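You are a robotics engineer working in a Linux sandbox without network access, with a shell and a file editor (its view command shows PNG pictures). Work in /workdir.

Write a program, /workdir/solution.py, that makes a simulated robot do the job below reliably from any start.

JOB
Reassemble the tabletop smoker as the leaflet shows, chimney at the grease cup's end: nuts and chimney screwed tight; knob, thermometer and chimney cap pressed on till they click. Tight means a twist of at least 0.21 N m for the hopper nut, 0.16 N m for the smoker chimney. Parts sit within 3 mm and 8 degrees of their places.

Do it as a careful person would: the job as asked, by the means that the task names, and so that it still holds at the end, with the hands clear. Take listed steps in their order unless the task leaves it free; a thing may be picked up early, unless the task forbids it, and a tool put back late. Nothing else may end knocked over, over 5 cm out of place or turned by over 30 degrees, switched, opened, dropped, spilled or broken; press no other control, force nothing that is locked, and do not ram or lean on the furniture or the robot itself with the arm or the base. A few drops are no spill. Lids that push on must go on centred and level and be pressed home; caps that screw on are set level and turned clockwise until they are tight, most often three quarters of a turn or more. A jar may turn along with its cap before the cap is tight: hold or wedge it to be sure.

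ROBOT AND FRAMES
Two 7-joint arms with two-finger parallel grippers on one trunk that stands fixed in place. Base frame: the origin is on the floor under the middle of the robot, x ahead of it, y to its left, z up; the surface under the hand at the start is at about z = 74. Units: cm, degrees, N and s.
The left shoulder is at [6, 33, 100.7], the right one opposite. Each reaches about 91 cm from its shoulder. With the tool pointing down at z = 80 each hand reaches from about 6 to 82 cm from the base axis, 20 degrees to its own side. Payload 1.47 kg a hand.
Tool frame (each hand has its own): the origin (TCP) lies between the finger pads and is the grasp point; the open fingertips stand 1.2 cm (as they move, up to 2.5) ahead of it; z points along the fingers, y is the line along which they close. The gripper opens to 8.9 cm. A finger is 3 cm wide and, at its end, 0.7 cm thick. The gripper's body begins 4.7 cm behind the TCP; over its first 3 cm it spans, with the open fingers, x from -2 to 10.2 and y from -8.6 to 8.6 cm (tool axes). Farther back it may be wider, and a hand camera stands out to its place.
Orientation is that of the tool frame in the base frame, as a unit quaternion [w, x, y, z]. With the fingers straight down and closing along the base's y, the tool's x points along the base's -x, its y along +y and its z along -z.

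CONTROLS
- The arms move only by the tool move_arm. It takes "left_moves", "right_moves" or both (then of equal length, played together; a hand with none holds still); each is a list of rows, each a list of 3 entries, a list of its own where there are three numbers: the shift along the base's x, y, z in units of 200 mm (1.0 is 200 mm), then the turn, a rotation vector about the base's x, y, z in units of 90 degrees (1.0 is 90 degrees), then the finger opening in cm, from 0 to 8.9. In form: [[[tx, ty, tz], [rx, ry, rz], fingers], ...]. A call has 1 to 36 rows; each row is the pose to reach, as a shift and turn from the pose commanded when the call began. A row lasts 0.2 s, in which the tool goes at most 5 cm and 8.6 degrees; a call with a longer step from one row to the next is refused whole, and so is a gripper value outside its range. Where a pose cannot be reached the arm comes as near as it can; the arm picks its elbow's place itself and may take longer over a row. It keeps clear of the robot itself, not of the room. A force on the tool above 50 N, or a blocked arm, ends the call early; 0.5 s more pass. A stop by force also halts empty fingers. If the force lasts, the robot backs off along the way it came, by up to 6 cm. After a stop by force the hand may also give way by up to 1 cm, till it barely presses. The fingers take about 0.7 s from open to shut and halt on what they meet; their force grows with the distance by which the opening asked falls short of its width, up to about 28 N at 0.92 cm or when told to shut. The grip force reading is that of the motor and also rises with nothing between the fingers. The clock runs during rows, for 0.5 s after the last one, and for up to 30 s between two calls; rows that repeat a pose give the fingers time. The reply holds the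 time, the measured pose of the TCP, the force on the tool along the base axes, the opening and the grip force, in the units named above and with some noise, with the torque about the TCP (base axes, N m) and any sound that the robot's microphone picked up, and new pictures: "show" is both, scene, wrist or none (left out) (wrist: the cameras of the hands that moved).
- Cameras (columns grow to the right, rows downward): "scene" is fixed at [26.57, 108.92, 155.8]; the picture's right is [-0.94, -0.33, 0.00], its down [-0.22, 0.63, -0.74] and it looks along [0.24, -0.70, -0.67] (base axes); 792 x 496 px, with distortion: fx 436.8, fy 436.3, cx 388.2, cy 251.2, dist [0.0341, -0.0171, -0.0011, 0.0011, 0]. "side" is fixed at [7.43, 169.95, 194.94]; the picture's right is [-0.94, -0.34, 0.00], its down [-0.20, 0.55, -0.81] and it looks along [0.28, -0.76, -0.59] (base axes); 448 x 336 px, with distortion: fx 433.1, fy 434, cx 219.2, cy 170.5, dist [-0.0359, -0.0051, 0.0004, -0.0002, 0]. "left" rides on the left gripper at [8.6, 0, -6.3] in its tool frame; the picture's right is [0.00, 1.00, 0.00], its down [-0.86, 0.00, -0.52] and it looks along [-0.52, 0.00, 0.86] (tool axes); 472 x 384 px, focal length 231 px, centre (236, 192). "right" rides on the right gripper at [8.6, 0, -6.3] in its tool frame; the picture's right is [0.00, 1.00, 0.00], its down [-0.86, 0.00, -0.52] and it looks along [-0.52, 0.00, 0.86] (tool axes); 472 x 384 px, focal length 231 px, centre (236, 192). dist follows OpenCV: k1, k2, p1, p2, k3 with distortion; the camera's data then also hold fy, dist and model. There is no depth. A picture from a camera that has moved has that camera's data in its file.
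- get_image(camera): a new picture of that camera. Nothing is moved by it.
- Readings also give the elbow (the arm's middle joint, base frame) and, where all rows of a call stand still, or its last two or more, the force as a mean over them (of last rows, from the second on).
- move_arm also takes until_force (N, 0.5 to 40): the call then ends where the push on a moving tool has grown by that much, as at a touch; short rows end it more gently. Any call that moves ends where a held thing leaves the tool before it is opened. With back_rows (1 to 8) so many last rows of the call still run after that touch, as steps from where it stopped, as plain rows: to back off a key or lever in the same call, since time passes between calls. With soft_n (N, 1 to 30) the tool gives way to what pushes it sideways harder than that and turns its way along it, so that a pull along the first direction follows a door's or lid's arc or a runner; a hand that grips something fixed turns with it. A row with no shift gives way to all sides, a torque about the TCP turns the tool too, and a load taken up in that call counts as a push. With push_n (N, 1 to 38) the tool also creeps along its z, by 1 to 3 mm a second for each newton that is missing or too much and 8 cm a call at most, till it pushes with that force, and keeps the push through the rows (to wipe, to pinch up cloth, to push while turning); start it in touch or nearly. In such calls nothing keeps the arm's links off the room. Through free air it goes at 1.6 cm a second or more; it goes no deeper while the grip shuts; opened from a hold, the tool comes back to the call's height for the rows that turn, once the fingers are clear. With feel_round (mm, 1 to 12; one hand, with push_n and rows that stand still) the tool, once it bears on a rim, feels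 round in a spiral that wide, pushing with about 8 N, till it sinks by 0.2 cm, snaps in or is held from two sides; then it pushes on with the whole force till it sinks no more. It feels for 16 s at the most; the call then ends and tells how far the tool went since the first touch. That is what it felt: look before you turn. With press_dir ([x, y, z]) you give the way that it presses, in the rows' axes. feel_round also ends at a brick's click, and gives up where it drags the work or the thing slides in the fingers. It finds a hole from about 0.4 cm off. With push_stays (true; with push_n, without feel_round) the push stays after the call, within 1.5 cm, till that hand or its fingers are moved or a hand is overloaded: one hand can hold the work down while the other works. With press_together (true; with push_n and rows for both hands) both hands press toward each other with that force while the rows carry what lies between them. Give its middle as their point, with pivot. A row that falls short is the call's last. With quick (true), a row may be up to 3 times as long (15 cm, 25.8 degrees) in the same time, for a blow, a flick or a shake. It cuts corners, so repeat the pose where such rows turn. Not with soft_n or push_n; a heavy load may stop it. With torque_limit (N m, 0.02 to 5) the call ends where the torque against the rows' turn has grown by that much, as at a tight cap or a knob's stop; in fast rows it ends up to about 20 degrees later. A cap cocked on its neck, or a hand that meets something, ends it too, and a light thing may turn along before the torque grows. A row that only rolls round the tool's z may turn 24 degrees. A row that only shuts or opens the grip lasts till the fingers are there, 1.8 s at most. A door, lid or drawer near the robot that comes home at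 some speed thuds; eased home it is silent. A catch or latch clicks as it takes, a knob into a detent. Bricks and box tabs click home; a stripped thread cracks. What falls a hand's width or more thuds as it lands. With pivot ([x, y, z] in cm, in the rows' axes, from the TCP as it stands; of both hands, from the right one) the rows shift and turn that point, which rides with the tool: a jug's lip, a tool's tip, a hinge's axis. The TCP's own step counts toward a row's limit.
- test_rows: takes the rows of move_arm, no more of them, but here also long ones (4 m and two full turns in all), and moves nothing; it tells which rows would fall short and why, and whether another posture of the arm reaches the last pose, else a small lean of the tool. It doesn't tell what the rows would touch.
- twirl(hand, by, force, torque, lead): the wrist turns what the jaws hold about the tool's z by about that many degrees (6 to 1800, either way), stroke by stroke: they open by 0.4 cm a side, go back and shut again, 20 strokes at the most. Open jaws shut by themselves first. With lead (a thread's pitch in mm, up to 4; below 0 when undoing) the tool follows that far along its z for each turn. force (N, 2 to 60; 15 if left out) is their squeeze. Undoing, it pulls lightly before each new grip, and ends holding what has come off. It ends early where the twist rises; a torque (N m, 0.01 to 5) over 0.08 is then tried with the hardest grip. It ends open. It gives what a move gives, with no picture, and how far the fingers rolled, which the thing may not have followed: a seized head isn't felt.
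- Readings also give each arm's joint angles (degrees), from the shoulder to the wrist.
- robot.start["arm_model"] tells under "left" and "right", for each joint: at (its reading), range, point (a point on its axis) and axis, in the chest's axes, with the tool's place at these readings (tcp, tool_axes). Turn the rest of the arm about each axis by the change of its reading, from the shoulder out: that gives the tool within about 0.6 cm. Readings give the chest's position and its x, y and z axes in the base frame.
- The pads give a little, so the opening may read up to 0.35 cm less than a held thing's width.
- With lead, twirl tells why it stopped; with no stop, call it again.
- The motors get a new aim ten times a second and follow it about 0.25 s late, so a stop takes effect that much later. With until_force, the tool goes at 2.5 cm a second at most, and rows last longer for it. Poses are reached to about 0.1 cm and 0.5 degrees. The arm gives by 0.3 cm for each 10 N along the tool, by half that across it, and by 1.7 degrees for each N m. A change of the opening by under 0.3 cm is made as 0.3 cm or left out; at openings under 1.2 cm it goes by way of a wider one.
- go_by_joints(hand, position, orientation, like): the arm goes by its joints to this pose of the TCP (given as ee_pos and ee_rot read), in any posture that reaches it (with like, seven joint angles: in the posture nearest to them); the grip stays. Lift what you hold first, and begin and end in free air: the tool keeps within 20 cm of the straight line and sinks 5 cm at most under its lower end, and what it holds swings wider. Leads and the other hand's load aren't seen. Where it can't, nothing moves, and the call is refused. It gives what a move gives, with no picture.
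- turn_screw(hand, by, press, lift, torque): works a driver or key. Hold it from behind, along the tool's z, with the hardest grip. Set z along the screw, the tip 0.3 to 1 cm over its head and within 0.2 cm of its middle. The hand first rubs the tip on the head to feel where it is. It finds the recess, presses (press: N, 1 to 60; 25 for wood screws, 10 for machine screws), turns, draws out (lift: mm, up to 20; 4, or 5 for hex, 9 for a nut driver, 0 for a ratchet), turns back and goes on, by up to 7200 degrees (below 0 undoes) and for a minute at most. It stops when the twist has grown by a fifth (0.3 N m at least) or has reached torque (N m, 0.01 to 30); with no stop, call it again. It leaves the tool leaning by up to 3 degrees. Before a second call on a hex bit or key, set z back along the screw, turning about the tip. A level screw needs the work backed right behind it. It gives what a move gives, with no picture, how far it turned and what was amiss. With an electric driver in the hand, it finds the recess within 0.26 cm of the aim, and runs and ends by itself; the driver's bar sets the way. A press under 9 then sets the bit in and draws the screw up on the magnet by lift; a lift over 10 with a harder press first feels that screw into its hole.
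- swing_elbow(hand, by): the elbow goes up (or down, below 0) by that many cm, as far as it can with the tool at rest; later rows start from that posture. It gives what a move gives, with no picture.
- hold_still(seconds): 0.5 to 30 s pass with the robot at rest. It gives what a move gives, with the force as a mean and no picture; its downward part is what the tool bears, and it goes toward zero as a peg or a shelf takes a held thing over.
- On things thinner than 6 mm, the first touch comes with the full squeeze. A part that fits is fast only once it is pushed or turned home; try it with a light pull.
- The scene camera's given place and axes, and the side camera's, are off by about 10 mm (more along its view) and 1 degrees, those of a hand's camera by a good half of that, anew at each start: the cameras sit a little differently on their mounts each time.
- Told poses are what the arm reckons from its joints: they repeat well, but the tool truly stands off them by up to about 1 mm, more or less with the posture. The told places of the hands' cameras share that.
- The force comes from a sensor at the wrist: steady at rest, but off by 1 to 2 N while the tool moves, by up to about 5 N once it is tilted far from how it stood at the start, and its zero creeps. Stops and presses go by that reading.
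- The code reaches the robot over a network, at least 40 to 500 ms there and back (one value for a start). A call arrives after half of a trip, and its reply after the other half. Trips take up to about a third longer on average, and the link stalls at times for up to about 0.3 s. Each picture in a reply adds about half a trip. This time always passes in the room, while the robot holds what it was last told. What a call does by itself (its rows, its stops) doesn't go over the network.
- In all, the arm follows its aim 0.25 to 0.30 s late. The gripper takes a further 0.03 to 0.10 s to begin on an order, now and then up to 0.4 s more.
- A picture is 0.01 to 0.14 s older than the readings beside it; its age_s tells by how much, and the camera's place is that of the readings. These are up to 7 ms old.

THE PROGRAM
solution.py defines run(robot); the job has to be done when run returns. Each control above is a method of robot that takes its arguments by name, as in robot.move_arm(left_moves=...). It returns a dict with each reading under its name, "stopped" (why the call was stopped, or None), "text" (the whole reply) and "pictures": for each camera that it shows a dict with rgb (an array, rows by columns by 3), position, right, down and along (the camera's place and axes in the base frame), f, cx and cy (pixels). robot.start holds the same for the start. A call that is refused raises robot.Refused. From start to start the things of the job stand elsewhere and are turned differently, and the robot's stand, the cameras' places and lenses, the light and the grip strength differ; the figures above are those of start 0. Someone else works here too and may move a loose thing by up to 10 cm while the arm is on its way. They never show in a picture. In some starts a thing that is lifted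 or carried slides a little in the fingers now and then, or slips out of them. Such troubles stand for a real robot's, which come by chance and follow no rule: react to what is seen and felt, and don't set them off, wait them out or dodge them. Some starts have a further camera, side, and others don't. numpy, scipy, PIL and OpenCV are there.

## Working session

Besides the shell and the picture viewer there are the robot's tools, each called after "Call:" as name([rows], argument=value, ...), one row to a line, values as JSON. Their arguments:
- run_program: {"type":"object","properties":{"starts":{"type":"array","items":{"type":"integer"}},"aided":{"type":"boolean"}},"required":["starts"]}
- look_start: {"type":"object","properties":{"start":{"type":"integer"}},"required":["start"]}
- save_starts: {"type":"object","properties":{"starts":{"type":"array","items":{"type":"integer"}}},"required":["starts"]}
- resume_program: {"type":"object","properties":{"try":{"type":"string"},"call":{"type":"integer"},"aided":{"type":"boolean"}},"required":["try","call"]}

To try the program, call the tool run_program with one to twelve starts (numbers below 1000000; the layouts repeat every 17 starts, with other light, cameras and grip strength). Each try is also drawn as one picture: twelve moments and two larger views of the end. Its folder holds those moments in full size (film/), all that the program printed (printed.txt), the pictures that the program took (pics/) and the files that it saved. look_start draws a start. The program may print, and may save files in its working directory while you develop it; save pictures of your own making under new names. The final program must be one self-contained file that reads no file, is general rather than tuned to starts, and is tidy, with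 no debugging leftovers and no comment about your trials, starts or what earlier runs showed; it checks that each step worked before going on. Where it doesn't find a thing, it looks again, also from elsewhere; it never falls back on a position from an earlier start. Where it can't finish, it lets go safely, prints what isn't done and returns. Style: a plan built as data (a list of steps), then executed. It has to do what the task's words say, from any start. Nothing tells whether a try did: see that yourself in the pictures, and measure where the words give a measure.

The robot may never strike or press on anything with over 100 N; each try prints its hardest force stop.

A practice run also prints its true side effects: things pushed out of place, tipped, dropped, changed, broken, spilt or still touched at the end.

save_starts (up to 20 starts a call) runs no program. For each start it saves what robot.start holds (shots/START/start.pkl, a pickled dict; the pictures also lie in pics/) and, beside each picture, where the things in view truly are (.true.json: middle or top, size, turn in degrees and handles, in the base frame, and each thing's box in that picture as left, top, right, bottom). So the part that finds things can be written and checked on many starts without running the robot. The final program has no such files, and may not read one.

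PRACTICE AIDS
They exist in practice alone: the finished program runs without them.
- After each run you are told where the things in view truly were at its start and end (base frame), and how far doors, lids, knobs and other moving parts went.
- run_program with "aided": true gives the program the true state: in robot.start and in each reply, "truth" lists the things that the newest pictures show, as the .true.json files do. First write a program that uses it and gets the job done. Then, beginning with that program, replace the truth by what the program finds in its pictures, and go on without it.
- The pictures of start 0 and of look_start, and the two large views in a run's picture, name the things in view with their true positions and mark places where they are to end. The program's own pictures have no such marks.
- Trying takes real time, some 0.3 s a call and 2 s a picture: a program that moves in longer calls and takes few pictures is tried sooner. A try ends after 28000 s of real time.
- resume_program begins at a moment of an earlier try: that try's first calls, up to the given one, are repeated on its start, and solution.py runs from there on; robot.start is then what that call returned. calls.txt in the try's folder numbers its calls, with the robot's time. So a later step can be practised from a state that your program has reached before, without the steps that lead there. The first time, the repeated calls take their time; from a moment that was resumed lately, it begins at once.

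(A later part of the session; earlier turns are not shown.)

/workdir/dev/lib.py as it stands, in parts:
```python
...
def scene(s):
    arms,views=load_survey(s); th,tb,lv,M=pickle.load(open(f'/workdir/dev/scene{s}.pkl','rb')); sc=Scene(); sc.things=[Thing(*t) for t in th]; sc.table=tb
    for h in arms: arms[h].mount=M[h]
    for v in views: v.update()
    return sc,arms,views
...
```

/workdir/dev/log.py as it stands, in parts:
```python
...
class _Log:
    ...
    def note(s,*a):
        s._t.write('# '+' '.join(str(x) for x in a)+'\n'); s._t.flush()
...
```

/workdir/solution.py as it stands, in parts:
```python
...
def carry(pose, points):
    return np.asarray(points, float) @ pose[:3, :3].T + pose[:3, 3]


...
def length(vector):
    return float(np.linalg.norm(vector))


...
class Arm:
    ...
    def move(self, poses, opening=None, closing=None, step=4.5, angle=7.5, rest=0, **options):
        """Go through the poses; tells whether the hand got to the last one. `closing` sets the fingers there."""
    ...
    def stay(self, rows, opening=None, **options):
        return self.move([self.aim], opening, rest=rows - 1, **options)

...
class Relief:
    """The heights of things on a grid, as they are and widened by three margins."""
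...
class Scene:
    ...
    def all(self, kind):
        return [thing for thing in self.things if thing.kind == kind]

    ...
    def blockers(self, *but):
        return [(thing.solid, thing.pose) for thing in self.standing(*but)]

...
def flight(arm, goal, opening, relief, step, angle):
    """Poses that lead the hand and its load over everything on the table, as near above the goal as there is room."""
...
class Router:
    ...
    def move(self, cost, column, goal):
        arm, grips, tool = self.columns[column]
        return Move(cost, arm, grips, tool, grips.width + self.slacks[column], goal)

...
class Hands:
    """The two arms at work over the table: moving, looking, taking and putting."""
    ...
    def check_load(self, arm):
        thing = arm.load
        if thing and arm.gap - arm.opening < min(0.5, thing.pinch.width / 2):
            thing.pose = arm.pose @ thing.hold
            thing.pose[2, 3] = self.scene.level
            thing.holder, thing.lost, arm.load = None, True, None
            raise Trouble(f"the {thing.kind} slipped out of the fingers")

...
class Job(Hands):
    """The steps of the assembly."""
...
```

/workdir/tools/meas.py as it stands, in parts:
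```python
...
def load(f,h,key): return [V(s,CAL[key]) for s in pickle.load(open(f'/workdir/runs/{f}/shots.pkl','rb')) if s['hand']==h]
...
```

View /workdir/v/a.png

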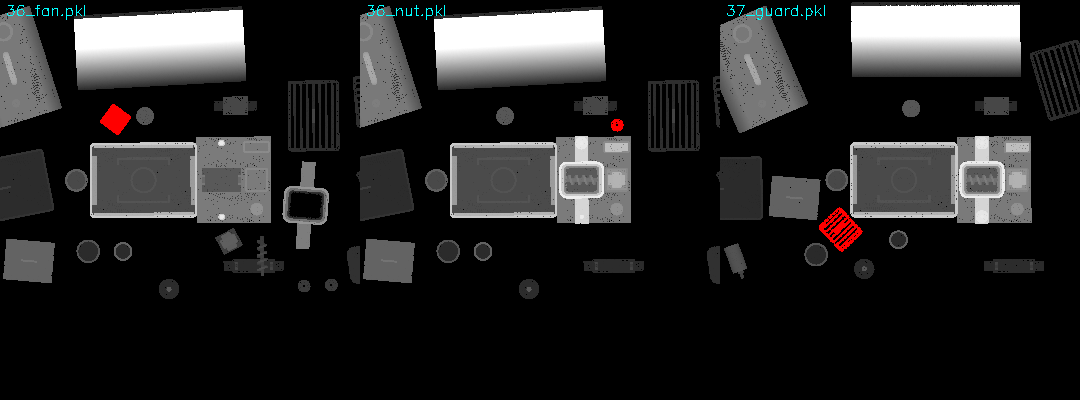

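```bash
cd /workdir; export OMP_NUM_THREADS=1 OPENBLAS_NUM_THREADS=1
(timeout 500 python -m dev.det2 017 50 34 36 37 39 40 > v/f1.txt 2>&1; timeout 200 python -m dev.plan 50 34 36 37 39 40 >> v/f1.txt 2>&1) & 
timeout 500 python -m dev.det2 017 41 42 45 46 47 49 > v/f2.txt 2>&1;  timeout 200 python -m dev.plan 41 42 45 46 47 49 >> v/f2.txt 2>&1; wait; cat v/f1.txt v/f2.txt | sed 's/np.float64//g'; cat build.sh; python - <<'E'
import json,glob
print(json.load(open(glob.glob('shots/3/pics/*scene.true.json')[0]))['things'][0])
E
```

```text
50 17 44+2s True lvl 74.09 BAD [('auger', [-0.0, -0.3], 0)] weak [('cradle', 0.38)]
34 16 47+3s True lvl 73.99 BAD [] weak []
36 16 43+3s True lvl 74.09 BAD [('auger', [-0.2, 0.2], 0), ('grate', [0.1, 0.2], 0)] weak []
37 16 44+2s True lvl 73.99 BAD [] weak []
39 16 42+2s True lvl 73.98 BAD [('auger', [-0.2, -0.3], 0), ('fan', [-0.2, -0.1], -1)] weak [('cradle', 0.41), ('stand', 0.36), ('thermometer', 0.4), ('chimney', 0.38), ('pot', 0.37)]
40 16 39+2s True lvl 73.90 BAD [] weak [('knob', 0.41), ('pot', 0.4), ('thermometer', 0.38)]
50 18s FWD grate r58(10)->[ 84. -39.] FWD thermometer r30(9)->[48. -1.] nut:r14(3)Sr30~100 grate:r52(8) grate:r30(6) hood:l36(12)l(12) thermometer:r(3)Pr14 chimney:l60/30(7)l(7) cap:l(2)Pl20
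34 12s nut:r14(4)Sr35~100 grate:r46(7) hood:l38(11) thermometer:l20(8) chimney:l60/30(8)l(8)
36 19s FWD thermometer l14(13)->[40. 27.] auger:r3/8(4) nut:r25(5)Sr35~100 grate:r35(8) grate:r52(8) hood:l58(18) chimney:l60/30(8)l(8) cap:l8(2)Pl14
37 18s FWD thermometer l30(16)->[48. 41.] nut:r20(4)Sr35~110 grate:r30(7) grate:r40(6) hood:l47(15)l(15) thermometer:l(2)Pl20 chimney:l40/50(8)l(8) cap:l(2)Pl20
39 9s grate:r14(5)
40 10s fan:r20(6) hood:l11(7) chimney:l30/60(9)l(9)
41 16 45+3s True lvl 73.95 BAD [('auger', [-0.1, 0.4], 0)] weak [('thermometer', 0.38), ('knob', 0.37), ('pot', 0.4)]
42 16 46+3s True lvl 74.01 BAD [('auger', [0.3, -0.0], 0)] weak [('chimney', (0.41)), ('thermometer', 0.38), ('pot', 0.37), ('cup', 0.36)]
45 16 39+2s True lvl 74.10 BAD [('auger', [0.1, 0.2], 0)] weak []
46 16 43+3s True lvl 74.04 BAD [('auger', [0.2, 0.6], 0)] weak []
47 16 40+2s True lvl 74.00 BAD [('auger', [0.2, -0.1], 1)] weak [('thermometer', 0.41)]
49 16 37+2s True lvl 74.00 BAD [] weak []
41 10s fan:l20(5) grate:r25(6) hood:l14(7) chimney:l40/50(10)l(10)
42 26s FWD thermometer l2(4)->[34.  7.] auger:r4/0(2) hood:l20(9) chimney:l60/30(7)l(7)
45 16s FWD thermometer l14(6)->[46. 31.] hood:l21(9) chimney:l60/30(7)l(7)
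46 13s FWD thermometer r35(8)->[ 48. -49.] fan:r25(5) nut:r35(6)Sr40~80 grate:r46(7) grate:r46(18)l30(18) hood:l46(16) thermometer:r30(4)Pl20 chimney:l60/30(8)l(8) cap:l14(3)Pl25
47 11s auger:r7/0(4) grate:r14(5) hood:l11(6) chimney:l50/40(9)l(9)
49 13s FWD thermometer r8(5)->[ 40. -21.] hood:l20(9) chimney:l40/50(8)l(8)
cat src/[0-8]*.py dev/log.py > solution.py
{'name': 'pellet auger', 'centre': [44.2, -19.3, 75.6], 'size': [9.9, 2.5, 2.5], 'yaw': -20.0, 'tilt': 11, 'foot_top_z': [74.2, 77.1], 'box': [311, 240, 341, 258]}
```

```bash
cd /workdir; cat > dev/drop.py <<'E'


# ---- practice only: let parts go on purpose
_NAMES={'pellet auger':'auger','auger motor':'motor','draft fan':'fan','small pellet hopper':'hopper','hopper guard':'guard','hopper cover':'cover','fire pot':'pot','burn plate':'plate','heat baffle':'baffle','small drip pan':'pan','half grate':'grate','grease cup':'cup','smoker hood':'hood','control knob':'knob','hopper nut':'nut'}
class _Over(BaseException): pass
_D={}
_travel=Hands.travel
def _t(self,arm,goal,opening=None):
    if arm.reply['time_s']>3000: raise _Over
    if 'rng' not in _D: _D['rng']=np.random.default_rng(int(abs(arm.mount[0,3])*1e6))
    th=arm.load
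    if th and not hasattr(th,'dropped') and length((goal-arm.pose)[:2,3])>3 and _D['rng'].random()<(0.3 if th.kind not in('grate','pan','cover','hood') else 0.2):
        th.dropped=True; _D['watch']=th.kind
        path=flight(arm,goal,max(arm.opening,arm.gap),Relief(self.scene.blockers()),2.8,6.0); k=int(_D['rng'].integers(1,len(path)+1)); old=arm.opening
        arm.move(path[:k],step=4.2,angle=7.2); self.check_load(arm)
        LOG.note('DROP',th.kind,'row %d/%d'%(k,len(path)),carry(arm.pose@th.hold,th.solid.middle).round(1),'smoker',self.scene.all('smoker')[0].pose[:2,3].round(1))
        arm.stay(3,arm.gap+0.8); arm.stay(3,old); self.check_load(arm)
    _travel(self,arm,goal,opening)
Hands.travel=_t
_look=Hands.look
def _l(self,arm):
    v=_look(self,arm); tr=arm.reply.get('truth') or []
    for o in (tr.get('things',[]) if isinstance(tr,dict) else tr):
        if _NAMES.get(o.get('name'))==_D.get('watch'):
            s=str((_D['watch'],o['centre'],o.get('yaw'),o.get('tilt')))
            if s not in _D and not arm.load: _D[s]=1; LOG.note('TRUTH',s)
    return v
Hands.look=_l
_install=Job.install
def _i(self,step,thing):
    need='hopper' if step.kind=='nut' else step.host
    if need!='smoker' and not self.scene.all(need)[0].seated: print('SKIP',step.kind); return
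    _install(self,step,thing); LOG.note('DONE',step.kind,self.arms[0].reply['time_s'],self.arms[1].reply['time_s'])
Job.install=_i
_run2=run
def run(robot):
    try: _run2(robot)
    except _Over: print('TIME CAP')
E
cat > build.sh <<'E'
cat src/[0-8]*.py dev/log.py $1 > solution.py
E
sh build.sh dev/drop.py; python -c "import solution"; rm -rf src_018; cp -r src src_018; python - <<'E'
import pickle; d=pickle.load(open('shots/3/start.pkl','rb')); print([k for k in d])
E
```

```text
['stopped', 'text', 'time_s', 'left_ee_pos', 'left_ee_rot', 'left_wrist_force', 'left_wrist_torque', 'left_opening', 'left_gripper_force', 'left_joint angles', 'left_elbow', 'right_ee_pos', 'right_ee_rot', 'right_wrist_force', 'right_wrist_torque', 'right_opening', 'right_gripper_force', 'right_joint angles', 'right_elbow', 'chest position', 'chest axes', 'pictures', 'arm_model']
```

Call:
run_program(starts=[51,52,53,54,55,58,59,61,63,64,66,67], aided=true)

```text
start 51: the program ran to its end; ended at 2686 s after 1143 calls; force stops 0; side effects: none; picture: runs/018_start51/film.png
truly, at the start (base frame, cm): pellet auger middle [47.4, -35.0, 75.2], turned 153.0 degrees; auger motor middle [38.9, 5.6, 76.3], turned -162.0 degrees; draft fan middle [34.5, 31.6, 76.8], turned -61.0 degrees; small pellet hopper middle [55.1, -21.6, 78.5], turned -97.0 degrees; hopper guard middle [60.6, -43.6, 75.2], turned 112.0 degrees; hopper cover middle [40.2, -46.1, 75.5], turned 168.0 degrees; fire pot middle [35.1, 40.3, 75.8], turned -143.0 degrees; burn plate middle [37.4, 24.5, 76.0], turned -95.0 degrees; heat baffle middle [36.5, 51.9, 77.1], turned -176.0 degrees; small drip pan middle [53.0, 56.6, 74.9], turned -86.0 degrees; half grate middle [78.4, -22.4, 75.2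], turned -89.0 degrees; half grate middle [84.3, -40.6, 75.2], turned -60.0 degrees; grease cup middle [43.5, 14.3, 76.4], turned 67.0 degrees; smoker hood middle [87.6, 59.6, 79.5], turned 59.0 degrees; control knob middle [51.9, -45.6, 74.9], turned 175.0 degrees; hopper nut middle [38.8, -26.6, 74.7], turned -100.0 degrees
truly, at the end (base frame, cm): auger motor middle [60.0, -9.2, 83.3], turned -90.0 degrees; draft fan middle [68.2, -9.4, 83.8], turned -90.0 degrees; small pellet hopper middle [60.1, -0.5, 85.9], turned -90.0 degrees; hopper guard middle [60.1, -0.4, 88.7], turned 90.0 degrees; hopper cover middle [60.1, -0.4, 91.4], turned -90.0 degrees; fire pot middle [60.0, 19.0, 78.8], turned -88.0 degrees; burn plate middle [40.0, 9.0, 76.0], turned -115.0 degrees; heat baffle middle [60.0, 18.9, 80.1], turned 90.0 degrees; small drip pan middle [60.0, 19.1, 84.5], turned 90.0 degrees; half grate middle [60.0, 12.7, 86.8], turned -90.0 degrees; half grate middle [59.8, 25.3, 86.8], turned -90.0 degrees; grease cup middle [59.9, 35.7, 79.2], turned -64.0 degrees; smoker hood middle [59.8, 18.9, 92.3], turned -90.0 degrees; control knob middle [52.7, -9.3, 81.9], turned -135.0 degrees; hopper nut middle [69.2, -0.5, 89.2], turned -127.0 degrees; hopper nut middle [50.8, -0.5, 89.2], turned -25.0 degrees
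Trying again: the fan slipped out of the fingers.
Trying again: the motor slipped out of the fingers.
Trying again: the pot slipped out of the fingers.
Trying again: the fingers did not close on the pot.
Trying again: the fingers did not close on the pot.
Trying again: the plate slipped out of the fingers.
Trying again: the plate does not go into its place.
Trying again: the plate does not go into its place.
GAVE UP the plate does not go into its place
Trying again: the pan slipped out of the fingers.
Trying again: the thermometer slipped out of the fingers.
Trying again: the fingers met something on their way down to the thermometer.
Trying again: the fingers met something on their way down to the thermometer.
GAVE UP the fingers met something on their way down to the thermometer
Trying again: the chimney slipped out of the fingers.
CRASH ly['time_s'])
    ~~~~~~~~^^^^^^^^^^^^^^^^^
  File "solution.py", line 1990, in install
    move = self.deliver(thing, lambda router: router.route(goals, step.rise))
  File "solution.py", line 1950, in deliver
    self.take(thing, move)
    ~~~~~~~~~^^^^^^^^^^^^^
  File "solution.py", line 1801, in take
    if not self.scene.refine(thing, views):
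           ~~~~~~~~~~~~~~~~~^^^^^^^^^^^^^^
  File "solution.py", line 1177, in refine
    others = self.search([kind], views, thing.middle[:2] - 9, thing.middle[:2] + 9, thing, thing.fallen and guess.score < 0.4)
  File "solution.py", line 1103, in search
    for pattern, (rest, period) in itertools.product(PATTERNS[kind], RESTS[kind] + FALLEN.get(kind, []) * fallen):
                                                                                   ~~~~~~~~~~~~~~~~~~~~~^~~~~~~~
TypeError: can't multiply sequence by non-int of type 'numpy.bool'

SKIP cap
The smoker is assembled.
real 6445 cpu 381

start 52: the program ran to its end; ended at 2358 s after 1178 calls; force stops 0; side effects: none; picture: runs/018_start52/film.png
truly, at the start (base frame, cm): pellet auger middle [30.9, 0.1, 75.2], turned 106.0 degrees; auger motor middle [38.3, 5.4, 76.3], turned -118.0 degrees; draft fan middle [28.5, -13.4, 76.8], turned -159.0 degrees; small pellet hopper middle [51.1, -27.5, 78.5], turned -89.0 degrees; hopper guard middle [61.3, -41.4, 75.2], turned 14.0 degrees; hopper cover middle [44.7, -44.9, 75.5], turned 110.0 degrees; fire pot middle [35.8, 34.6, 75.8], turned 59.0 degrees; burn plate middle [28.7, 14.3, 76.0], turned -122.0 degrees; heat baffle middle [34.8, 49.5, 77.1], turned -80.0 degrees; small drip pan middle [54.7, 49.9, 74.9], turned -98.0 degrees; half grate middle [83.8, -27.6, 75.2], turned -21.0 degrees; half grate middle [78.9, -49.7, 75.2], turned 75.0 degrees; grease cup middle [31.0, 23.8, 76.4], turned -104.0 degrees; smoker hood middle [83.0, 50.4, 79.5], turned 12.0 degrees; control knob middle [30.3, -53.4, 74.9], turned 73.0 degrees; hopper nut middle [30.7, -33.8, 74.7], turned -161.0 degrees
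truly, at the end (base frame, cm): pellet auger middle [55.1, -5.4, 79.9], turned 90.0 degrees; auger motor middle [55.0, -14.2, 83.3], turned 90.0 degrees; small pellet hopper middle [55.0, -5.4, 85.9], turned -90.0 degrees; hopper guard middle [55.1, -5.4, 88.7], turned 90.0 degrees; hopper cover middle [55.1, -5.4, 91.4], turned 90.0 degrees; fire pot middle [54.9, 13.9, 78.8], turned 69.0 degrees; burn plate middle [30.2, 16.9, 76.0], turned -85.0 degrees; heat baffle middle [55.0, 14.1, 80.1], turned 90.0 degrees; small drip pan middle [55.1, 14.1, 84.5], turned 90.0 degrees; half grate middle [55.1, 7.5, 86.8], turned 90.0 degrees; half grate middle [55.0, 20.4, 86.8], turned 90.0 degrees; grease cup middle [55.1, 30.8, 79.2], turned 7.0 degrees; smoker hood middle [55.1, 14.1, 92.3], turned -90.0 degrees; control knob middle [47.7, -14.3, 81.9], turned 139.0 degrees; hopper nut middle [45.8, -5.5, 89.2], turned -156.0 degrees; hopper nut middle [64.2, -5.5, 89.2], turned -98.0 degrees
Trying again: the fan slipped out of the fingers.
Trying again: no arm gets a hold of the fan.
Trying again: no arm gets a hold of the fan.
GAVE UP no arm gets a hold of the fan
Trying again: the motor slipped out of the fingers.
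Trying again: the nut does not get tight.
Trying again: the pot slipped out of the fingers.
Trying again: the plate slipped out of the fingers.
Trying again: the plate does not go into its place.
Trying again: the plate does not go into its place.
GAVE UP the plate does not go into its place
Trying again: the pan slipped out of the fingers.
Trying again: the thermometer slipped out of the fingers.
Trying again: the chimney slipped out of the fingers.
The smoker is assembled.
real 6117 cpu 258

start 53: the program ran to its end; ended at 1948 s after 840 calls; force stops 0; side effects: none; picture: runs/018_start53/film.png
truly, at the start (base frame, cm): pellet auger middle [46.0, -10.7, 75.6], turned 1.0 degrees; auger motor middle [49.6, -2.4, 76.3], turned 27.0 degrees; draft fan middle [44.0, -22.2, 76.8], turned -77.0 degrees; small pellet hopper middle [58.6, -21.6, 78.5], turned -94.0 degrees; hopper guard middle [65.5, -40.0, 75.2], turned 118.0 degrees; hopper cover middle [44.2, -37.9, 75.5], turned 99.0 degrees; fire pot middle [47.2, 32.9, 75.8], turned 73.0 degrees; burn plate middle [37.8, 12.7, 76.0], turned 72.0 degrees; heat baffle middle [44.8, 47.7, 77.1], turned 85.0 degrees; small drip pan middle [62.8, 55.2, 74.9], turned -79.0 degrees; half grate middle [80.9, -23.6, 75.2], turned -90.0 degrees; half grate middle [85.1, -42.7, 75.2], turned 5.0 degrees; grease cup middle [47.2, 24.2, 76.4], turned -173.0 degrees; smoker hood middle [93.1, 52.3, 79.5], turned -163.0 degrees; control knob middle [42.7, 4.8, 74.9], turned 53.0 degrees; hopper nut middle [38.4, -21.1, 74.7], turned -3.0 degrees
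truly, at the end (base frame, cm): pellet auger middle [65.0, -0.5, 79.9], turned 89.0 degrees; draft fan middle [73.2, -9.3, 83.8], turned -90.0 degrees; small pellet hopper middle [65.1, -0.5, 85.9], turned -90.0 degrees; hopper guard middle [65.2, -0.5, 88.7], turned 89.0 degrees; hopper cover middle [65.2, -0.5, 91.4], turned 89.0 degrees; fire pot middle [65.0, 19.1, 78.8], turned 24.0 degrees; burn plate middle [65.1, 19.1, 79.4], turned 29.0 degrees; heat baffle middle [65.0, 19.1, 80.1], turned -90.0 degrees; small drip pan middle [65.0, 19.1, 84.5], turned 90.0 degrees; half grate middle [65.1, 12.7, 86.8], turned -90.0 degrees; half grate middle [65.0, 25.2, 86.8], turned 90.0 degrees; grease cup middle [65.0, 35.9, 79.2], turned 80.0 degrees; smoker hood middle [94.1, 52.6, 79.5], turned -163.0 degrees; hopper nut middle [74.2, -0.5, 89.2], turned -54.0 degrees; hopper nut middle [55.8, -0.5, 89.2], turned 30.0 degrees; smoker chimney middle [46.6, 61.5, 75.8], turned 125.0 degrees
Trying again: the knob slipped out of the fingers.
Trying again: the knob slipped out of the fingers.
Trying again: the fan slipped out of the fingers.
Trying again: the fingers did not close on the guard.
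Trying again: the guard slipped out of the fingers.
Trying again: the cover slipped out of the fingers.
Trying again: the cover slipped out of the fingers.
Trying again: the cup slipped out of the fingers.
Trying again: the plate slipped out of the fingers.
Trying again: the grate slipped out of the fingers.
Trying again: the hood slipped out of the fingers.
Trying again: no arm gets a hold of the hood.
Trying again: no arm gets a hold of the hood.
GAVE UP no arm gets a hold of the hood
SKIP thermometer
SKIP chimney
SKIP cap
The smoker is assembled.
real 4649 cpu 319

start 54: the program ran to its end; ended at 2224 s after 882 calls; force stops 0; side effects: none; picture: runs/018_start54/film.png
truly, at the start (base frame, cm): pellet auger middle [44.2, -19.3, 75.6], turned -20.0 degrees; auger motor middle [39.8, 9.3, 76.3], turned -150.0 degrees; draft fan middle [47.3, -7.8, 76.8], turned 153.0 degrees; small pellet hopper middle [59.9, -32.7, 78.5], turned -98.0 degrees; hopper guard middle [63.0, -48.5, 75.2], turned -79.0 degrees; hopper cover middle [46.6, -56.4, 75.5], turned -8.0 degrees; fire pot middle [46.4, 31.0, 75.8], turned -110.0 degrees; burn plate middle [42.8, 18.9, 76.0], turned 113.0 degrees; heat baffle middle [60.5, 36.3, 77.1], turned 85.0 degrees; small drip pan middle [62.8, 57.1, 74.9], turned -89.0 degrees; half grate middle [89.9, -30.9, 75.2], turned -74.0 degrees; half grate middle [84.5, -52.0, 75.2], turned -45.0 degrees; grease cup middle [50.1, 10.3, 76.4], turned 81.0 degrees; smoker hood middle [92.7, 46.8, 79.5], turned -157.0 degrees; control knob middle [41.2, -46.0, 74.9], turned -90.0 degrees; hopper nut middle [44.8, -33.9, 74.7], turned -14.0 degrees
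truly, at the end (base frame, cm): pellet auger middle [65.1, -10.5, 79.9], turned 90.0 degrees; auger motor middle [64.9, -19.3, 83.3], turned -90.0 degrees; draft fan middle [73.3, -19.3, 83.8], turned 96.0 degrees; small pellet hopper middle [65.0, -10.5, 85.9], turned -90.0 degrees; hopper guard middle [65.1, -10.5, 88.7], turned -90.0 degrees; hopper cover middle [65.1, -10.6, 91.4], turned 90.0 degrees; fire pot middle [65.1, 9.1, 78.8], turned -149.0 degrees; burn plate middle [65.1, 9.0, 79.4], turned 72.0 degrees; heat baffle middle [65.1, 8.9, 80.1], turned -90.0 degrees; small drip pan middle [65.1, 9.0, 84.5], turned 90.0 degrees; half grate middle [65.0, 2.2, 86.8], turned -90.0 degrees; half grate middle [65.2, 15.2, 86.8], turned 90.0 degrees; grease cup middle [65.0, 25.7, 79.2], turned 125.0 degrees; smoker hood middle [65.1, 8.9, 92.3], turned -90.0 degrees; control knob middle [57.7, -19.3, 81.9], turned -90.0 degrees; hopper nut middle [74.2, -10.5, 89.2], turned -27.0 degrees
Trying again: the knob slipped out of the fingers.
Trying again: the fan slipped out of the fingers.
Trying again: the cup slipped out of the fingers.
Trying again: the pot slipped out of the fingers.
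Trying again: the baffle slipped out of the fingers.
Trying again: the hood slipped out of the fingers.
Trying again: the thermometer slipped out of the fingers.
The smoker is assembled.
real 5651 cpu 305

start 55: the program ran to its end; ended at 2234 s after 1055 calls; force stops 0; side effects: none; picture: runs/018_start55/film.png
truly, at the start (base frame, cm): pellet auger middle [27.8, -18.0, 75.2], turned 106.0 degrees; auger motor middle [30.2, -3.5, 76.3], turned -177.0 degrees; draft fan middle [36.0, 2.4, 76.8], turned 12.0 degrees; small pellet hopper middle [50.3, -27.5, 78.5], turned -91.0 degrees; hopper guard middle [62.8, -44.4, 75.2], turned -70.0 degrees; hopper cover middle [38.7, -50.1, 75.5], turned -57.0 degrees; fire pot middle [32.1, 22.1, 75.8], turned -155.0 degrees; burn plate middle [31.7, 31.3, 76.0], turned -167.0 degrees; heat baffle middle [32.9, 43.8, 77.1], turned -88.0 degrees; small drip pan middle [48.9, 50.4, 74.9], turned -90.0 degrees; half grate middle [75.6, -27.1, 75.2], turned -97.0 degrees; half grate middle [79.3, -44.4, 75.2], turned -89.0 degrees; grease cup middle [32.7, 9.7, 76.4], turned 129.0 degrees; smoker hood middle [80.6, 49.2, 79.5], turned -73.0 degrees; control knob middle [40.6, -37.9, 74.9], turned -151.0 degrees; hopper nut middle [33.5, -25.2, 74.7], turned 88.0 degrees
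truly, at the end (base frame, cm): pellet auger middle [55.0, -5.4, 79.9], turned 90.0 degrees; auger motor middle [55.1, -14.3, 83.3], turned 90.0 degrees; draft fan middle [39.7, 4.0, 75.0], turned -155.0 degrees; small pellet hopper middle [55.1, -5.5, 85.9], turned -90.0 degrees; hopper guard middle [55.2, -5.5, 88.7], turned -90.0 degrees; hopper cover middle [55.1, -5.5, 91.4], turned -90.0 degrees; fire pot middle [55.1, 14.0, 78.8], turned -117.0 degrees; burn plate middle [55.1, 13.9, 79.4], turned 83.0 degrees; heat baffle middle [55.0, 13.9, 80.1], turned 90.0 degrees; small drip pan middle [55.0, 13.9, 84.5], turned 90.0 degrees; half grate middle [55.2, 7.6, 86.8], turned -90.0 degrees; half grate middle [55.1, 20.3, 86.8], turned -90.0 degrees; grease cup middle [54.9, 30.8, 79.2], turned -101.0 degrees; smoker hood middle [55.1, 13.9, 92.3], turned -90.0 degrees; control knob middle [47.7, -14.3, 81.9], turned -101.0 degrees; hopper nut middle [64.2, -5.5, 89.2], turned 82.0 degrees
Trying again: the fingers did not close on the fan.
Trying again: the fingers did not close on the fan.
Trying again: the fingers did not close on the fan.
GAVE UP the fan slipped out of the fingers
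Trying again: the motor slipped out of the fingers.
Trying again: the motor slipped out of the fingers.
Trying again: the nut does not get tight.
Trying again: the pot slipped out of the fingers.
Trying again: the plate slipped out of the fingers.
Trying again: the pan slipped out of the fingers.
Trying again: the thermometer slipped out of the fingers.
Trying again: the thermometer is not to be found.
Trying again: the thermometer is not where it was.
Trying again: the chimney slipped out of the fingers.
CRASH ly['time_s'])
    ~~~~~~~~^^^^^^^^^^^^^^^^^
  File "solution.py", line 1990, in install
    move = self.deliver(thing, lambda router: router.route(goals, step.rise))
  File "solution.py", line 1950, in deliver
    self.take(thing, move)
    ~~~~~~~~~^^^^^^^^^^^^^
  File "solution.py", line 1801, in take
    if not self.scene.refine(thing, views):
           ~~~~~~~~~~~~~~~~~^^^^^^^^^^^^^^
  File "solution.py", line 1177, in refine
    others = self.search([kind], views, thing.middle[:2] - 9, thing.middle[:2] + 9, thing, thing.fallen and guess.score < 0.4)
  File "solution.py", line 1103, in search
    for pattern, (rest, period) in itertools.product(PATTERNS[kind], RESTS[kind] + FALLEN.get(kind, []) * fallen):
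                                                                                   ~~~~~~~~~~~~~~~~~~~~~^~~~~~~~
TypeError: can't multiply sequence by non-int of type 'numpy.bool'

SKIP cap
The smoker is assembled.
real 5676 cpu 442

start 58: the program ran to its end; ended at 2259 s after 905 calls; force stops 0; side effects: none; picture: runs/018_start58/film.png
truly, at the start (base frame, cm): pellet auger middle [33.5, -13.5, 76.0], turned -90.0 degrees; auger motor middle [35.9, 2.6, 76.3], turned -43.0 degrees; draft fan middle [39.0, 32.4, 76.8], turned -19.0 degrees; small pellet hopper middle [49.7, -26.6, 78.5], turned -97.0 degrees; hopper guard middle [56.9, -51.1, 75.2], turned -135.0 degrees; hopper cover middle [44.4, -42.7, 75.5], turned -89.0 degrees; fire pot middle [29.5, 28.8, 75.8], turned 48.0 degrees; burn plate middle [39.9, -13.6, 76.0], turned 95.0 degrees; heat baffle middle [34.9, 42.0, 77.1], turned -91.0 degrees; small drip pan middle [54.6, 52.7, 74.9], turned -88.0 degrees; half grate middle [76.3, -28.2, 75.2], turned -97.0 degrees; half grate middle [82.4, -47.7, 75.2], turned -19.0 degrees; grease cup middle [37.4, 15.7, 76.4], turned 157.0 degrees; smoker hood middle [80.1, 47.9, 79.5], turned -177.0 degrees; control knob middle [38.1, -52.5, 74.9], turned -78.0 degrees; hopper nut middle [29.8, -22.3, 74.7], turned 133.0 degrees
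truly, at the end (base frame, cm): pellet auger middle [55.0, -5.4, 79.9], turned -89.0 degrees; auger motor middle [54.9, -14.2, 83.3], turned 90.0 degrees; draft fan middle [63.2, -14.2, 83.8], turned -90.0 degrees; small pellet hopper middle [55.0, -5.4, 85.9], turned -90.0 degrees; hopper guard middle [55.1, -5.4, 88.7], turned -89.0 degrees; hopper cover middle [55.1, -5.3, 91.4], turned -90.0 degrees; burn plate middle [55.2, 14.0, 79.4], turned 148.0 degrees; heat baffle middle [54.9, 14.0, 80.1], turned 90.0 degrees; small drip pan middle [54.9, 14.2, 84.5], turned 89.0 degrees; half grate middle [55.0, 7.7, 86.8], turned -90.0 degrees; half grate middle [55.1, 20.5, 86.8], turned 90.0 degrees; smoker hood middle [54.9, 14.1, 92.3], turned -90.0 degrees; control knob middle [47.7, -14.3, 81.9], turned 11.0 degrees; hopper nut middle [45.8, -5.5, 89.2], turned 116.0 degrees; hopper nut middle [64.2, -5.5, 89.2], turned -6.0 degrees; smoker chimney middle [56.1, 23.3, 97.8], turned 40.0 degrees
Trying again: the motor slipped out of the fingers.
Trying again: the hopper slipped out of the fingers.
Trying again: the nut slipped out of the fingers.
Trying again: the fingers did not close on the nut.
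Trying again: the cover slipped out of the fingers.
Trying again: the cup slipped out of the fingers.
Trying again: the fingers did not close on the cup.
Trying again: the cup is not where it was.
GAVE UP the pot slipped out of the fingers
Trying again: the baffle slipped out of the fingers.
Trying again: the grate slipped out of the fingers.
Trying again: the cap slipped out of the fingers.
Trying again: the cap slipped out of the fingers.
The smoker is assembled.
real 5580 cpu 259

start 59: the program ran to its end; ended at 1791 s after 833 calls; force stops 0; side effects: none; picture: runs/018_start59/film.png
truly, at the start (base frame, cm): pellet auger middle [35.1, -10.7, 75.5], turned 175.0 degrees; auger motor middle [37.8, 1.0, 76.3], turned -56.0 degrees; draft fan middle [44.6, -17.4, 76.8], turned -11.0 degrees; small pellet hopper middle [53.5, -27.0, 78.5], turned -90.0 degrees; hopper guard middle [61.6, -40.8, 75.2], turned 89.0 degrees; hopper cover middle [49.4, -41.5, 75.5], turned -65.0 degrees; fire pot middle [40.8, 29.8, 75.8], turned 94.0 degrees; burn plate middle [31.3, 14.6, 76.0], turned 71.0 degrees; heat baffle middle [39.1, 44.0, 77.1], turned 14.0 degrees; small drip pan middle [57.7, 50.3, 74.9], turned -82.0 degrees; half grate middle [77.6, -26.7, 75.2], turned -94.0 degrees; half grate middle [80.1, -46.0, 75.2], turned -40.0 degrees; grease cup middle [39.7, 20.6, 76.4], turned -107.0 degrees; smoker hood middle [84.2, 49.8, 79.5], turned -173.0 degrees; control knob middle [50.0, -55.4, 74.9], turned -96.0 degrees; hopper nut middle [35.1, -27.0, 74.7], turned -42.0 degrees
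truly, at the end (base frame, cm): pellet auger middle [59.9, -5.4, 79.9], turned -90.0 degrees; auger motor middle [59.9, -14.4, 83.3], turned -90.0 degrees; draft fan middle [68.1, -14.4, 83.8], turned 90.0 degrees; small pellet hopper middle [60.1, -5.6, 85.9], turned -90.0 degrees; hopper guard middle [60.2, -5.5, 88.7], turned 90.0 degrees; hopper cover middle [60.1, -5.6, 91.4], turned -90.0 degrees; fire pot middle [60.0, 14.1, 78.8], turned 72.0 degrees; burn plate middle [60.1, 14.0, 79.4], turned 49.0 degrees; heat baffle middle [60.0, 13.8, 80.1], turned -90.0 degrees; small drip pan middle [59.9, 13.9, 84.5], turned 90.0 degrees; half grate middle [59.8, 7.3, 86.8], turned -91.0 degrees; half grate middle [60.0, 20.3, 86.8], turned -90.0 degrees; grease cup middle [60.0, 30.7, 79.2], turned -143.0 degrees; smoker hood middle [59.9, 14.1, 92.3], turned -90.0 degrees; control knob middle [52.7, -14.3, 81.9], turned 33.0 degrees; hopper nut middle [50.8, -5.5, 89.2], turned -55.0 degrees
Trying again: the knob slipped out of the fingers.
Trying again: the fan slipped out of the fingers.
Trying again: the fingers did not close on the hopper.
Trying again: the cup slipped out of the fingers.
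Trying again: the pot slipped out of the fingers.
Trying again: the baffle slipped out of the fingers.
Trying again: the hood slipped out of the fingers.
Trying again: the thermometer slipped out of the fingers.
The smoker is assembled.
real 4579 cpu 252

start 61: the program ran to its end; ended at 1651 s after 713 calls; force stops 0; side effects: none; picture: runs/018_start61/film.png
truly, at the start (base frame, cm): pellet auger middle [32.6, -7.6, 75.6], turned -31.0 degrees; auger motor middle [38.4, 10.6, 76.3], turned 163.0 degrees; draft fan middle [36.8, 3.2, 76.8], turned -135.0 degrees; small pellet hopper middle [47.8, -23.7, 78.5], turned -90.0 degrees; hopper guard middle [54.8, -37.1, 75.2], turned -89.0 degrees; hopper cover middle [44.0, -36.7, 75.5], turned -93.0 degrees; fire pot middle [37.2, 37.7, 75.8], turned 65.0 degrees; burn plate middle [30.6, 29.5, 76.0], turned -4.0 degrees; heat baffle middle [34.0, 51.2, 77.1], turned -84.0 degrees; small drip pan middle [50.3, 56.2, 74.9], turned -95.0 degrees; half grate middle [74.4, -26.4, 75.2], turned -89.0 degrees; half grate middle [71.8, -46.1, 75.2], turned -133.0 degrees; grease cup middle [37.8, 20.5, 76.4], turned -114.0 degrees; smoker hood middle [78.0, 53.6, 79.5], turned 10.0 degrees; control knob middle [31.9, -42.2, 74.9], turned 60.0 degrees; hopper nut middle [32.2, -20.5, 74.7], turned -155.0 degrees
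truly, at the end (base frame, cm): pellet auger middle [55.0, -0.4, 79.9], turned 90.0 degrees; auger motor middle [55.0, -9.3, 83.3], turned 90.0 degrees; draft fan middle [29.1, -1.0, 75.0], turned 78.0 degrees; small pellet hopper middle [55.1, -0.5, 85.9], turned -90.0 degrees; hopper cover middle [55.1, -0.4, 91.4], turned -90.0 degrees; fire pot middle [55.1, 19.1, 78.8], turned 70.0 degrees; burn plate middle [55.0, 19.0, 79.4], turned -118.0 degrees; heat baffle middle [55.0, 19.1, 80.1], turned 90.0 degrees; small drip pan middle [55.0, 19.1, 84.5], turned 90.0 degrees; half grate middle [55.0, 25.4, 86.8], turned -90.0 degrees; half grate middle [55.0, 12.7, 86.8], turned -90.0 degrees; grease cup middle [55.1, 35.9, 79.2], turned 116.0 degrees; smoker hood middle [54.9, 19.1, 92.3], turned -90.0 degrees; control knob middle [47.7, -9.3, 81.9], turned 127.0 degrees; hopper nut middle [64.2, -0.5, 89.2], turned -164.0 degrees; hopper nut middle [45.8, -0.5, 89.2], turned 84.0 degrees
Trying again: the fan slipped out of the fingers.
Trying again: no arm gets a hold of the fan.
Trying again: the fingers did not close on the fan.
GAVE UP the fingers did not close on the fan
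Trying again: the motor slipped out of the fingers.
Trying again: the fingers did not close on the guard.
Trying again: the pot slipped out of the fingers.
Trying again: the plate slipped out of the fingers.
Trying again: the pan slipped out of the fingers.
Trying again: the thermometer slipped out of the fingers.
Trying again: the chimney slipped out of the fingers.
CRASH ly['time_s'])
    ~~~~~~~~^^^^^^^^^^^^^^^^^
  File "solution.py", line 1990, in install
    move = self.deliver(thing, lambda router: router.route(goals, step.rise))
  File "solution.py", line 1950, in deliver
    self.take(thing, move)
    ~~~~~~~~~^^^^^^^^^^^^^
  File "solution.py", line 1801, in take
    if not self.scene.refine(thing, views):
           ~~~~~~~~~~~~~~~~~^^^^^^^^^^^^^^
  File "solution.py", line 1177, in refine
    others = self.search([kind], views, thing.middle[:2] - 9, thing.middle[:2] + 9, thing, thing.fallen and guess.score < 0.4)
  File "solution.py", line 1103, in search
    for pattern, (rest, period) in itertools.product(PATTERNS[kind], RESTS[kind] + FALLEN.get(kind, []) * fallen):
                                                                                   ~~~~~~~~~~~~~~~~~~~~~^~~~~~~~
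TypeError: can't multiply sequence by non-int of type 'numpy.bool'

SKIP cap
The smoker is assembled.
real 4119 cpu 238

start 63: the program ran to its end; ended at 1830 s after 870 calls; force stops 0; side effects: none; picture: runs/018_start63/film.png
truly, at the start (base frame, cm): pellet auger middle [43.8, 12.9, 75.2], turned -98.0 degrees; auger motor middle [53.2, 13.4, 76.3], turned -154.0 degrees; draft fan middle [53.0, 5.5, 76.8], turned -103.0 degrees; small pellet hopper middle [65.6, -21.9, 78.5], turned -90.0 degrees; hopper guard middle [74.2, -40.5, 75.2], turned -69.0 degrees; hopper cover middle [58.0, -42.0, 75.5], turned 103.0 degrees; fire pot middle [54.1, 34.7, 75.8], turned -72.0 degrees; burn plate middle [44.4, 33.2, 76.0], turned 1.0 degrees; heat baffle middle [60.7, 74.9, 77.1], turned -178.0 degrees; small drip pan middle [62.2, 54.9, 74.9], turned -94.0 degrees; half grate middle [90.1, -22.0, 75.2], turned -90.0 degrees; half grate middle [91.3, -41.1, 75.2], turned 70.0 degrees; grease cup middle [52.6, 26.7, 76.4], turned -109.0 degrees; smoker hood middle [89.1, 57.4, 79.5], turned -74.0 degrees; control knob middle [45.2, -42.4, 74.9], turned -119.0 degrees; hopper nut middle [46.0, -23.4, 74.7], turned 144.0 degrees
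truly, at the end (base frame, cm): pellet auger middle [70.0, -0.6, 79.9], turned -90.0 degrees; auger motor middle [70.1, -9.3, 83.3], turned 90.0 degrees; draft fan middle [78.2, -9.2, 83.8], turned 94.0 degrees; small pellet hopper middle [70.0, -0.5, 85.9], turned -91.0 degrees; hopper guard middle [69.9, -0.5, 88.7], turned -90.0 degrees; hopper cover middle [70.0, -0.5, 91.4], turned 90.0 degrees; fire pot middle [70.0, 19.1, 78.8], turned -112.0 degrees; burn plate middle [70.0, 19.1, 79.4], turned -69.0 degrees; heat baffle middle [70.0, 19.0, 80.1], turned 90.0 degrees; small drip pan middle [70.1, 19.2, 84.5], turned 90.0 degrees; half grate middle [70.0, 25.4, 86.8], turned -90.0 degrees; half grate middle [70.0, 12.7, 86.8], turned 90.0 degrees; grease cup middle [70.0, 35.8, 79.2], turned 168.0 degrees; smoker hood middle [70.0, 19.1, 92.3], turned -90.0 degrees; control knob middle [62.7, -9.3, 81.9], turned 3.0 degrees; hopper nut middle [60.8, -0.5, 89.2], turned 135.0 degrees
Trying again: the knob slipped out of the fingers.
Trying again: the fan slipped out of the fingers.
Trying again: the fingers did not close on the motor.
Trying again: the cup slipped out of the fingers.
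Trying again: the pot slipped out of the fingers.
Trying again: the baffle slipped out of the fingers.
Trying again: the grate slipped out of the fingers.
Trying again: the hood slipped out of the fingers.
The smoker is assembled.
real 4926 cpu 201

start 64: the program ran to its end; ended at 2161 s after 888 calls; force stops 0; side effects: none; picture: runs/018_start64/film.png
truly, at the start (base frame, cm): pellet auger middle [26.1, -14.3, 75.7], turned 174.0 degrees; auger motor middle [25.2, 9.0, 76.3], turned -98.0 degrees; draft fan middle [23.0, 21.3, 76.8], turned 58.0 degrees; small pellet hopper middle [42.0, -23.0, 78.5], turned -90.0 degrees; hopper guard middle [54.6, -38.1, 75.2], turned -167.0 degrees; hopper cover middle [39.2, -41.0, 75.5], turned -113.0 degrees; fire pot middle [22.7, 39.1, 75.8], turned 163.0 degrees; burn plate middle [28.9, 28.9, 76.0], turned 102.0 degrees; heat baffle middle [28.6, 54.1, 77.1], turned -78.0 degrees; small drip pan middle [46.4, 58.7, 74.9], turned -95.0 degrees; half grate middle [71.3, -20.5, 75.2], turned -180.0 degrees; half grate middle [75.4, -42.2, 75.2], turned 173.0 degrees; grease cup middle [34.1, 12.9, 76.4], turned -88.0 degrees; smoker hood middle [77.9, 56.6, 79.5], turned 37.0 degrees; control knob middle [28.4, -48.3, 74.9], turned -49.0 degrees; hopper nut middle [23.8, -21.3, 74.7], turned 166.0 degrees
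truly, at the end (base frame, cm): pellet auger middle [50.0, -0.4, 79.9], turned -90.0 degrees; auger motor middle [50.0, -9.4, 83.3], turned -90.0 degrees; draft fan middle [58.2, -9.2, 83.8], turned -85.0 degrees; small pellet hopper middle [50.1, -0.5, 85.9], turned -90.0 degrees; hopper guard middle [50.2, -0.4, 88.7], turned -90.0 degrees; hopper cover middle [50.2, -0.4, 91.4], turned -90.0 degrees; fire pot middle [50.1, 19.1, 78.8], turned 135.0 degrees; burn plate middle [50.2, 19.2, 79.4], turned 73.0 degrees; heat baffle middle [50.1, 19.1, 80.1], turned 90.0 degrees; small drip pan middle [50.1, 19.2, 84.5], turned 90.0 degrees; half grate middle [50.1, 12.6, 86.8], turned 90.0 degrees; half grate middle [50.1, 25.4, 86.8], turned -90.0 degrees; grease cup middle [37.1, 26.5, 76.2], turned 1.0 degrees; smoker hood middle [78.9, 32.3, 78.4], turned -96.0 degrees; control knob middle [42.7, -9.3, 81.9], turned 40.0 degrees; hopper nut middle [59.2, -0.5, 89.2], turned 133.0 degrees
Trying again: the fan slipped out of the fingers.
Trying again: no arm gets a hold of the fan.
Trying again: the motor slipped out of the fingers.
Trying again: the nut slipped out of the fingers.
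Trying again: the cup slipped out of the fingers.
Trying again: the cup slipped out of the fingers.
Trying again: the left arm does not reach that far.
GAVE UP the left arm does not reach that far
Trying again: the pot slipped out of the fingers.
Trying again: the baffle slipped out of the fingers.
Trying again: the hood slipped out of the fingers.
Trying again: the hood is not to be found.
Trying again: the hood is not to be found.
GAVE UP the hood is not to be found
SKIP thermometer
SKIP chimney
SKIP cap
The smoker is assembled.
real 5138 cpu 505

start 66: the program ran to its end; ended at 2237 s after 796 calls; force stops 0; side effects: none; picture: runs/018_start66/film.png
truly, at the start (base frame, cm): pellet auger middle [32.3, -19.9, 75.6], turned -133.0 degrees; auger motor middle [36.4, 18.9, 76.3], turned 64.0 degrees; draft fan middle [39.7, 2.6, 76.8], turned 171.0 degrees; small pellet hopper middle [50.1, -30.7, 78.5], turned -91.0 degrees; hopper guard middle [54.4, -47.9, 75.2], turned -87.0 degrees; hopper cover middle [38.8, -47.1, 75.5], turned 145.0 degrees; fire pot middle [37.2, 33.4, 75.8], turned 25.0 degrees; burn plate middle [39.0, -5.3, 76.0], turned 128.0 degrees; heat baffle middle [39.3, 48.9, 77.1], turned -89.0 degrees; small drip pan middle [59.0, 54.8, 74.9], turned -90.0 degrees; half grate middle [72.6, -37.0, 75.2], turned -104.0 degrees; half grate middle [76.0, -55.4, 75.2], turned 87.0 degrees; grease cup middle [31.6, 4.5, 76.4], turned 29.0 degrees; smoker hood middle [84.4, 42.5, 79.5], turned -60.0 degrees; control knob middle [31.9, -58.1, 74.9], turned -118.0 degrees; hopper nut middle [29.1, -31.0, 74.7], turned 100.0 degrees
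truly, at the end (base frame, cm): pellet auger middle [55.0, -10.5, 79.9], turned -90.0 degrees; auger motor middle [55.0, -19.3, 83.3], turned 90.0 degrees; draft fan middle [30.8, -1.0, 75.0], turned 1.0 degrees; small pellet hopper middle [55.0, -10.5, 85.9], turned -90.0 degrees; hopper guard middle [55.0, -10.5, 88.7], turned -90.0 degrees; hopper cover middle [54.9, -10.5, 91.4], turned -90.0 degrees; burn plate middle [55.0, 9.1, 79.4], turned -176.0 degrees; heat baffle middle [55.1, 8.8, 80.1], turned 90.0 degrees; small drip pan middle [55.1, 8.9, 84.5], turned 90.0 degrees; half grate middle [55.0, 15.4, 86.8], turned -90.0 degrees; half grate middle [55.1, 2.6, 86.8], turned 90.0 degrees; grease cup middle [55.0, 25.7, 79.2], turned 139.0 degrees; smoker hood middle [79.5, 19.5, 78.4], turned -96.0 degrees; control knob middle [47.7, -19.3, 81.9], turned -23.0 degrees; hopper nut middle [45.8, -10.5, 89.2], turned 112.0 degrees; hopper nut middle [64.2, -10.5, 89.2], turned 16.0 degrees
Trying again: the fingers did not close on the knob.
Trying again: the fan slipped out of the fingers.
Trying again: the fingers did not close on the fan.
Trying again: the fingers did not close on the fan.
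GAVE UP no arm gets a hold of the fan
Trying again: the motor slipped out of the fingers.
Trying again: the pot slipped out of the fingers.
Trying again: the plate slipped out of the fingers.
Trying again: the baffle slipped out of the fingers.
Trying again: the baffle slipped out of the fingers.
Trying again: the hood slipped out of the fingers.
Trying again: the hood is not where it was.
Trying again: the hood is not to be found.
GAVE UP the hood is not to be found
SKIP thermometer
SKIP chimney
SKIP cap
The smoker is assembled.
real 5281 cpu 458

start 67: the program ran to its end; ended at 3012 s after 1132 calls; force stops 2, the hardest at 50 N; side effects: none; picture: runs/018_start67/film.png
truly, at the start (base frame, cm): pellet auger middle [43.5, -23.5, 76.0], turned -90.0 degrees; auger motor middle [43.5, -9.8, 76.3], turned -39.0 degrees; draft fan middle [40.0, 15.3, 76.8], turned -155.0 degrees; small pellet hopper middle [59.9, -38.7, 78.5], turned -89.0 degrees; hopper guard middle [67.4, -55.2, 75.2], turned -68.0 degrees; hopper cover middle [51.0, -55.5, 75.5], turned -171.0 degrees; fire pot middle [48.6, 22.0, 75.8], turned 24.0 degrees; burn plate middle [39.1, 3.7, 76.0], turned 169.0 degrees; heat baffle middle [43.8, 36.0, 77.1], turned -91.0 degrees; small drip pan middle [60.0, 41.0, 74.9], turned -90.0 degrees; half grate middle [92.8, -38.1, 75.2], turned -118.0 degrees; half grate middle [86.5, -58.6, 75.2], turned 110.0 degrees; grease cup middle [48.0, 12.6, 76.4], turned -42.0 degrees; smoker hood middle [87.3, 45.1, 79.5], turned 39.0 degrees; control knob middle [38.3, -61.1, 74.9], turned 37.0 degrees; hopper nut middle [42.3, -36.3, 74.7], turned -78.0 degrees
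truly, at the end (base frame, cm): pellet auger middle [65.1, -15.4, 79.9], turned -90.0 degrees; auger motor middle [65.8, -38.5, 76.4], turned -162.0 degrees; draft fan middle [73.2, -24.4, 83.8], turned -91.0 degrees; small pellet hopper middle [66.3, -32.7, 79.5], turned 84.0 degrees; hopper guard middle [67.4, -55.2, 75.2], turned -68.0 degrees; hopper cover middle [51.0, -55.5, 75.5], turned -171.0 degrees; fire pot middle [64.9, 3.9, 78.8], turned -158.0 degrees; burn plate middle [58.6, 9.9, 78.6], turned 81.0 degrees; heat baffle middle [46.1, 5.0, 77.1], turned 140.0 degrees; small drip pan middle [65.0, 3.8, 84.5], turned 90.0 degrees; half grate middle [65.0, -2.4, 86.8], turned -90.0 degrees; half grate middle [65.0, 10.3, 86.8], turned 90.0 degrees; grease cup middle [44.0, 49.2, 76.4], turned -21.0 degrees; smoker hood middle [87.3, 45.1, 79.5], turned 39.0 degrees; control knob middle [57.7, -24.3, 81.9], turned 66.0 degrees; hopper nut middle [42.3, -36.3, 74.7], turned -78.0 degrees
Trying again: the thermometer slipped out of the fingers.
Trying again: the cup slipped out of the fingers.
Trying again: the motor slipped out of the fingers.
Trying again: the motor slipped out of the fingers.
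Trying again: the hopper slipped out of the fingers.
Trying again: the hopper is not to be found.
Trying again: the hopper is not to be found.
GAVE UP the hopper is not where it was
SKIP nut
SKIP nut
SKIP guard
SKIP cover
Trying again: the cup is not where it was.
Trying again: the fingers did not close on the cup.
Trying again: the fingers met something on their way down to the cup.
GAVE UP the fingers met something on their way down to the cup
Trying again: the pot slipped out of the fingers.
Trying again: the fingers did not close on the pot.
Trying again: the plate slipped out of the fingers.
Trying again: no arm gets a hold of the plate.
Trying again: no arm gets a hold of the plate.
GAVE UP no arm gets a hold of the plate
Trying again: the baffle does not go into its place.
Trying again: the baffle does not go into its place.
Trying again: the baffle does not go into its place.
GAVE UP the baffle does not go into its place
real 6715 cpu 885
TIME CAP
```

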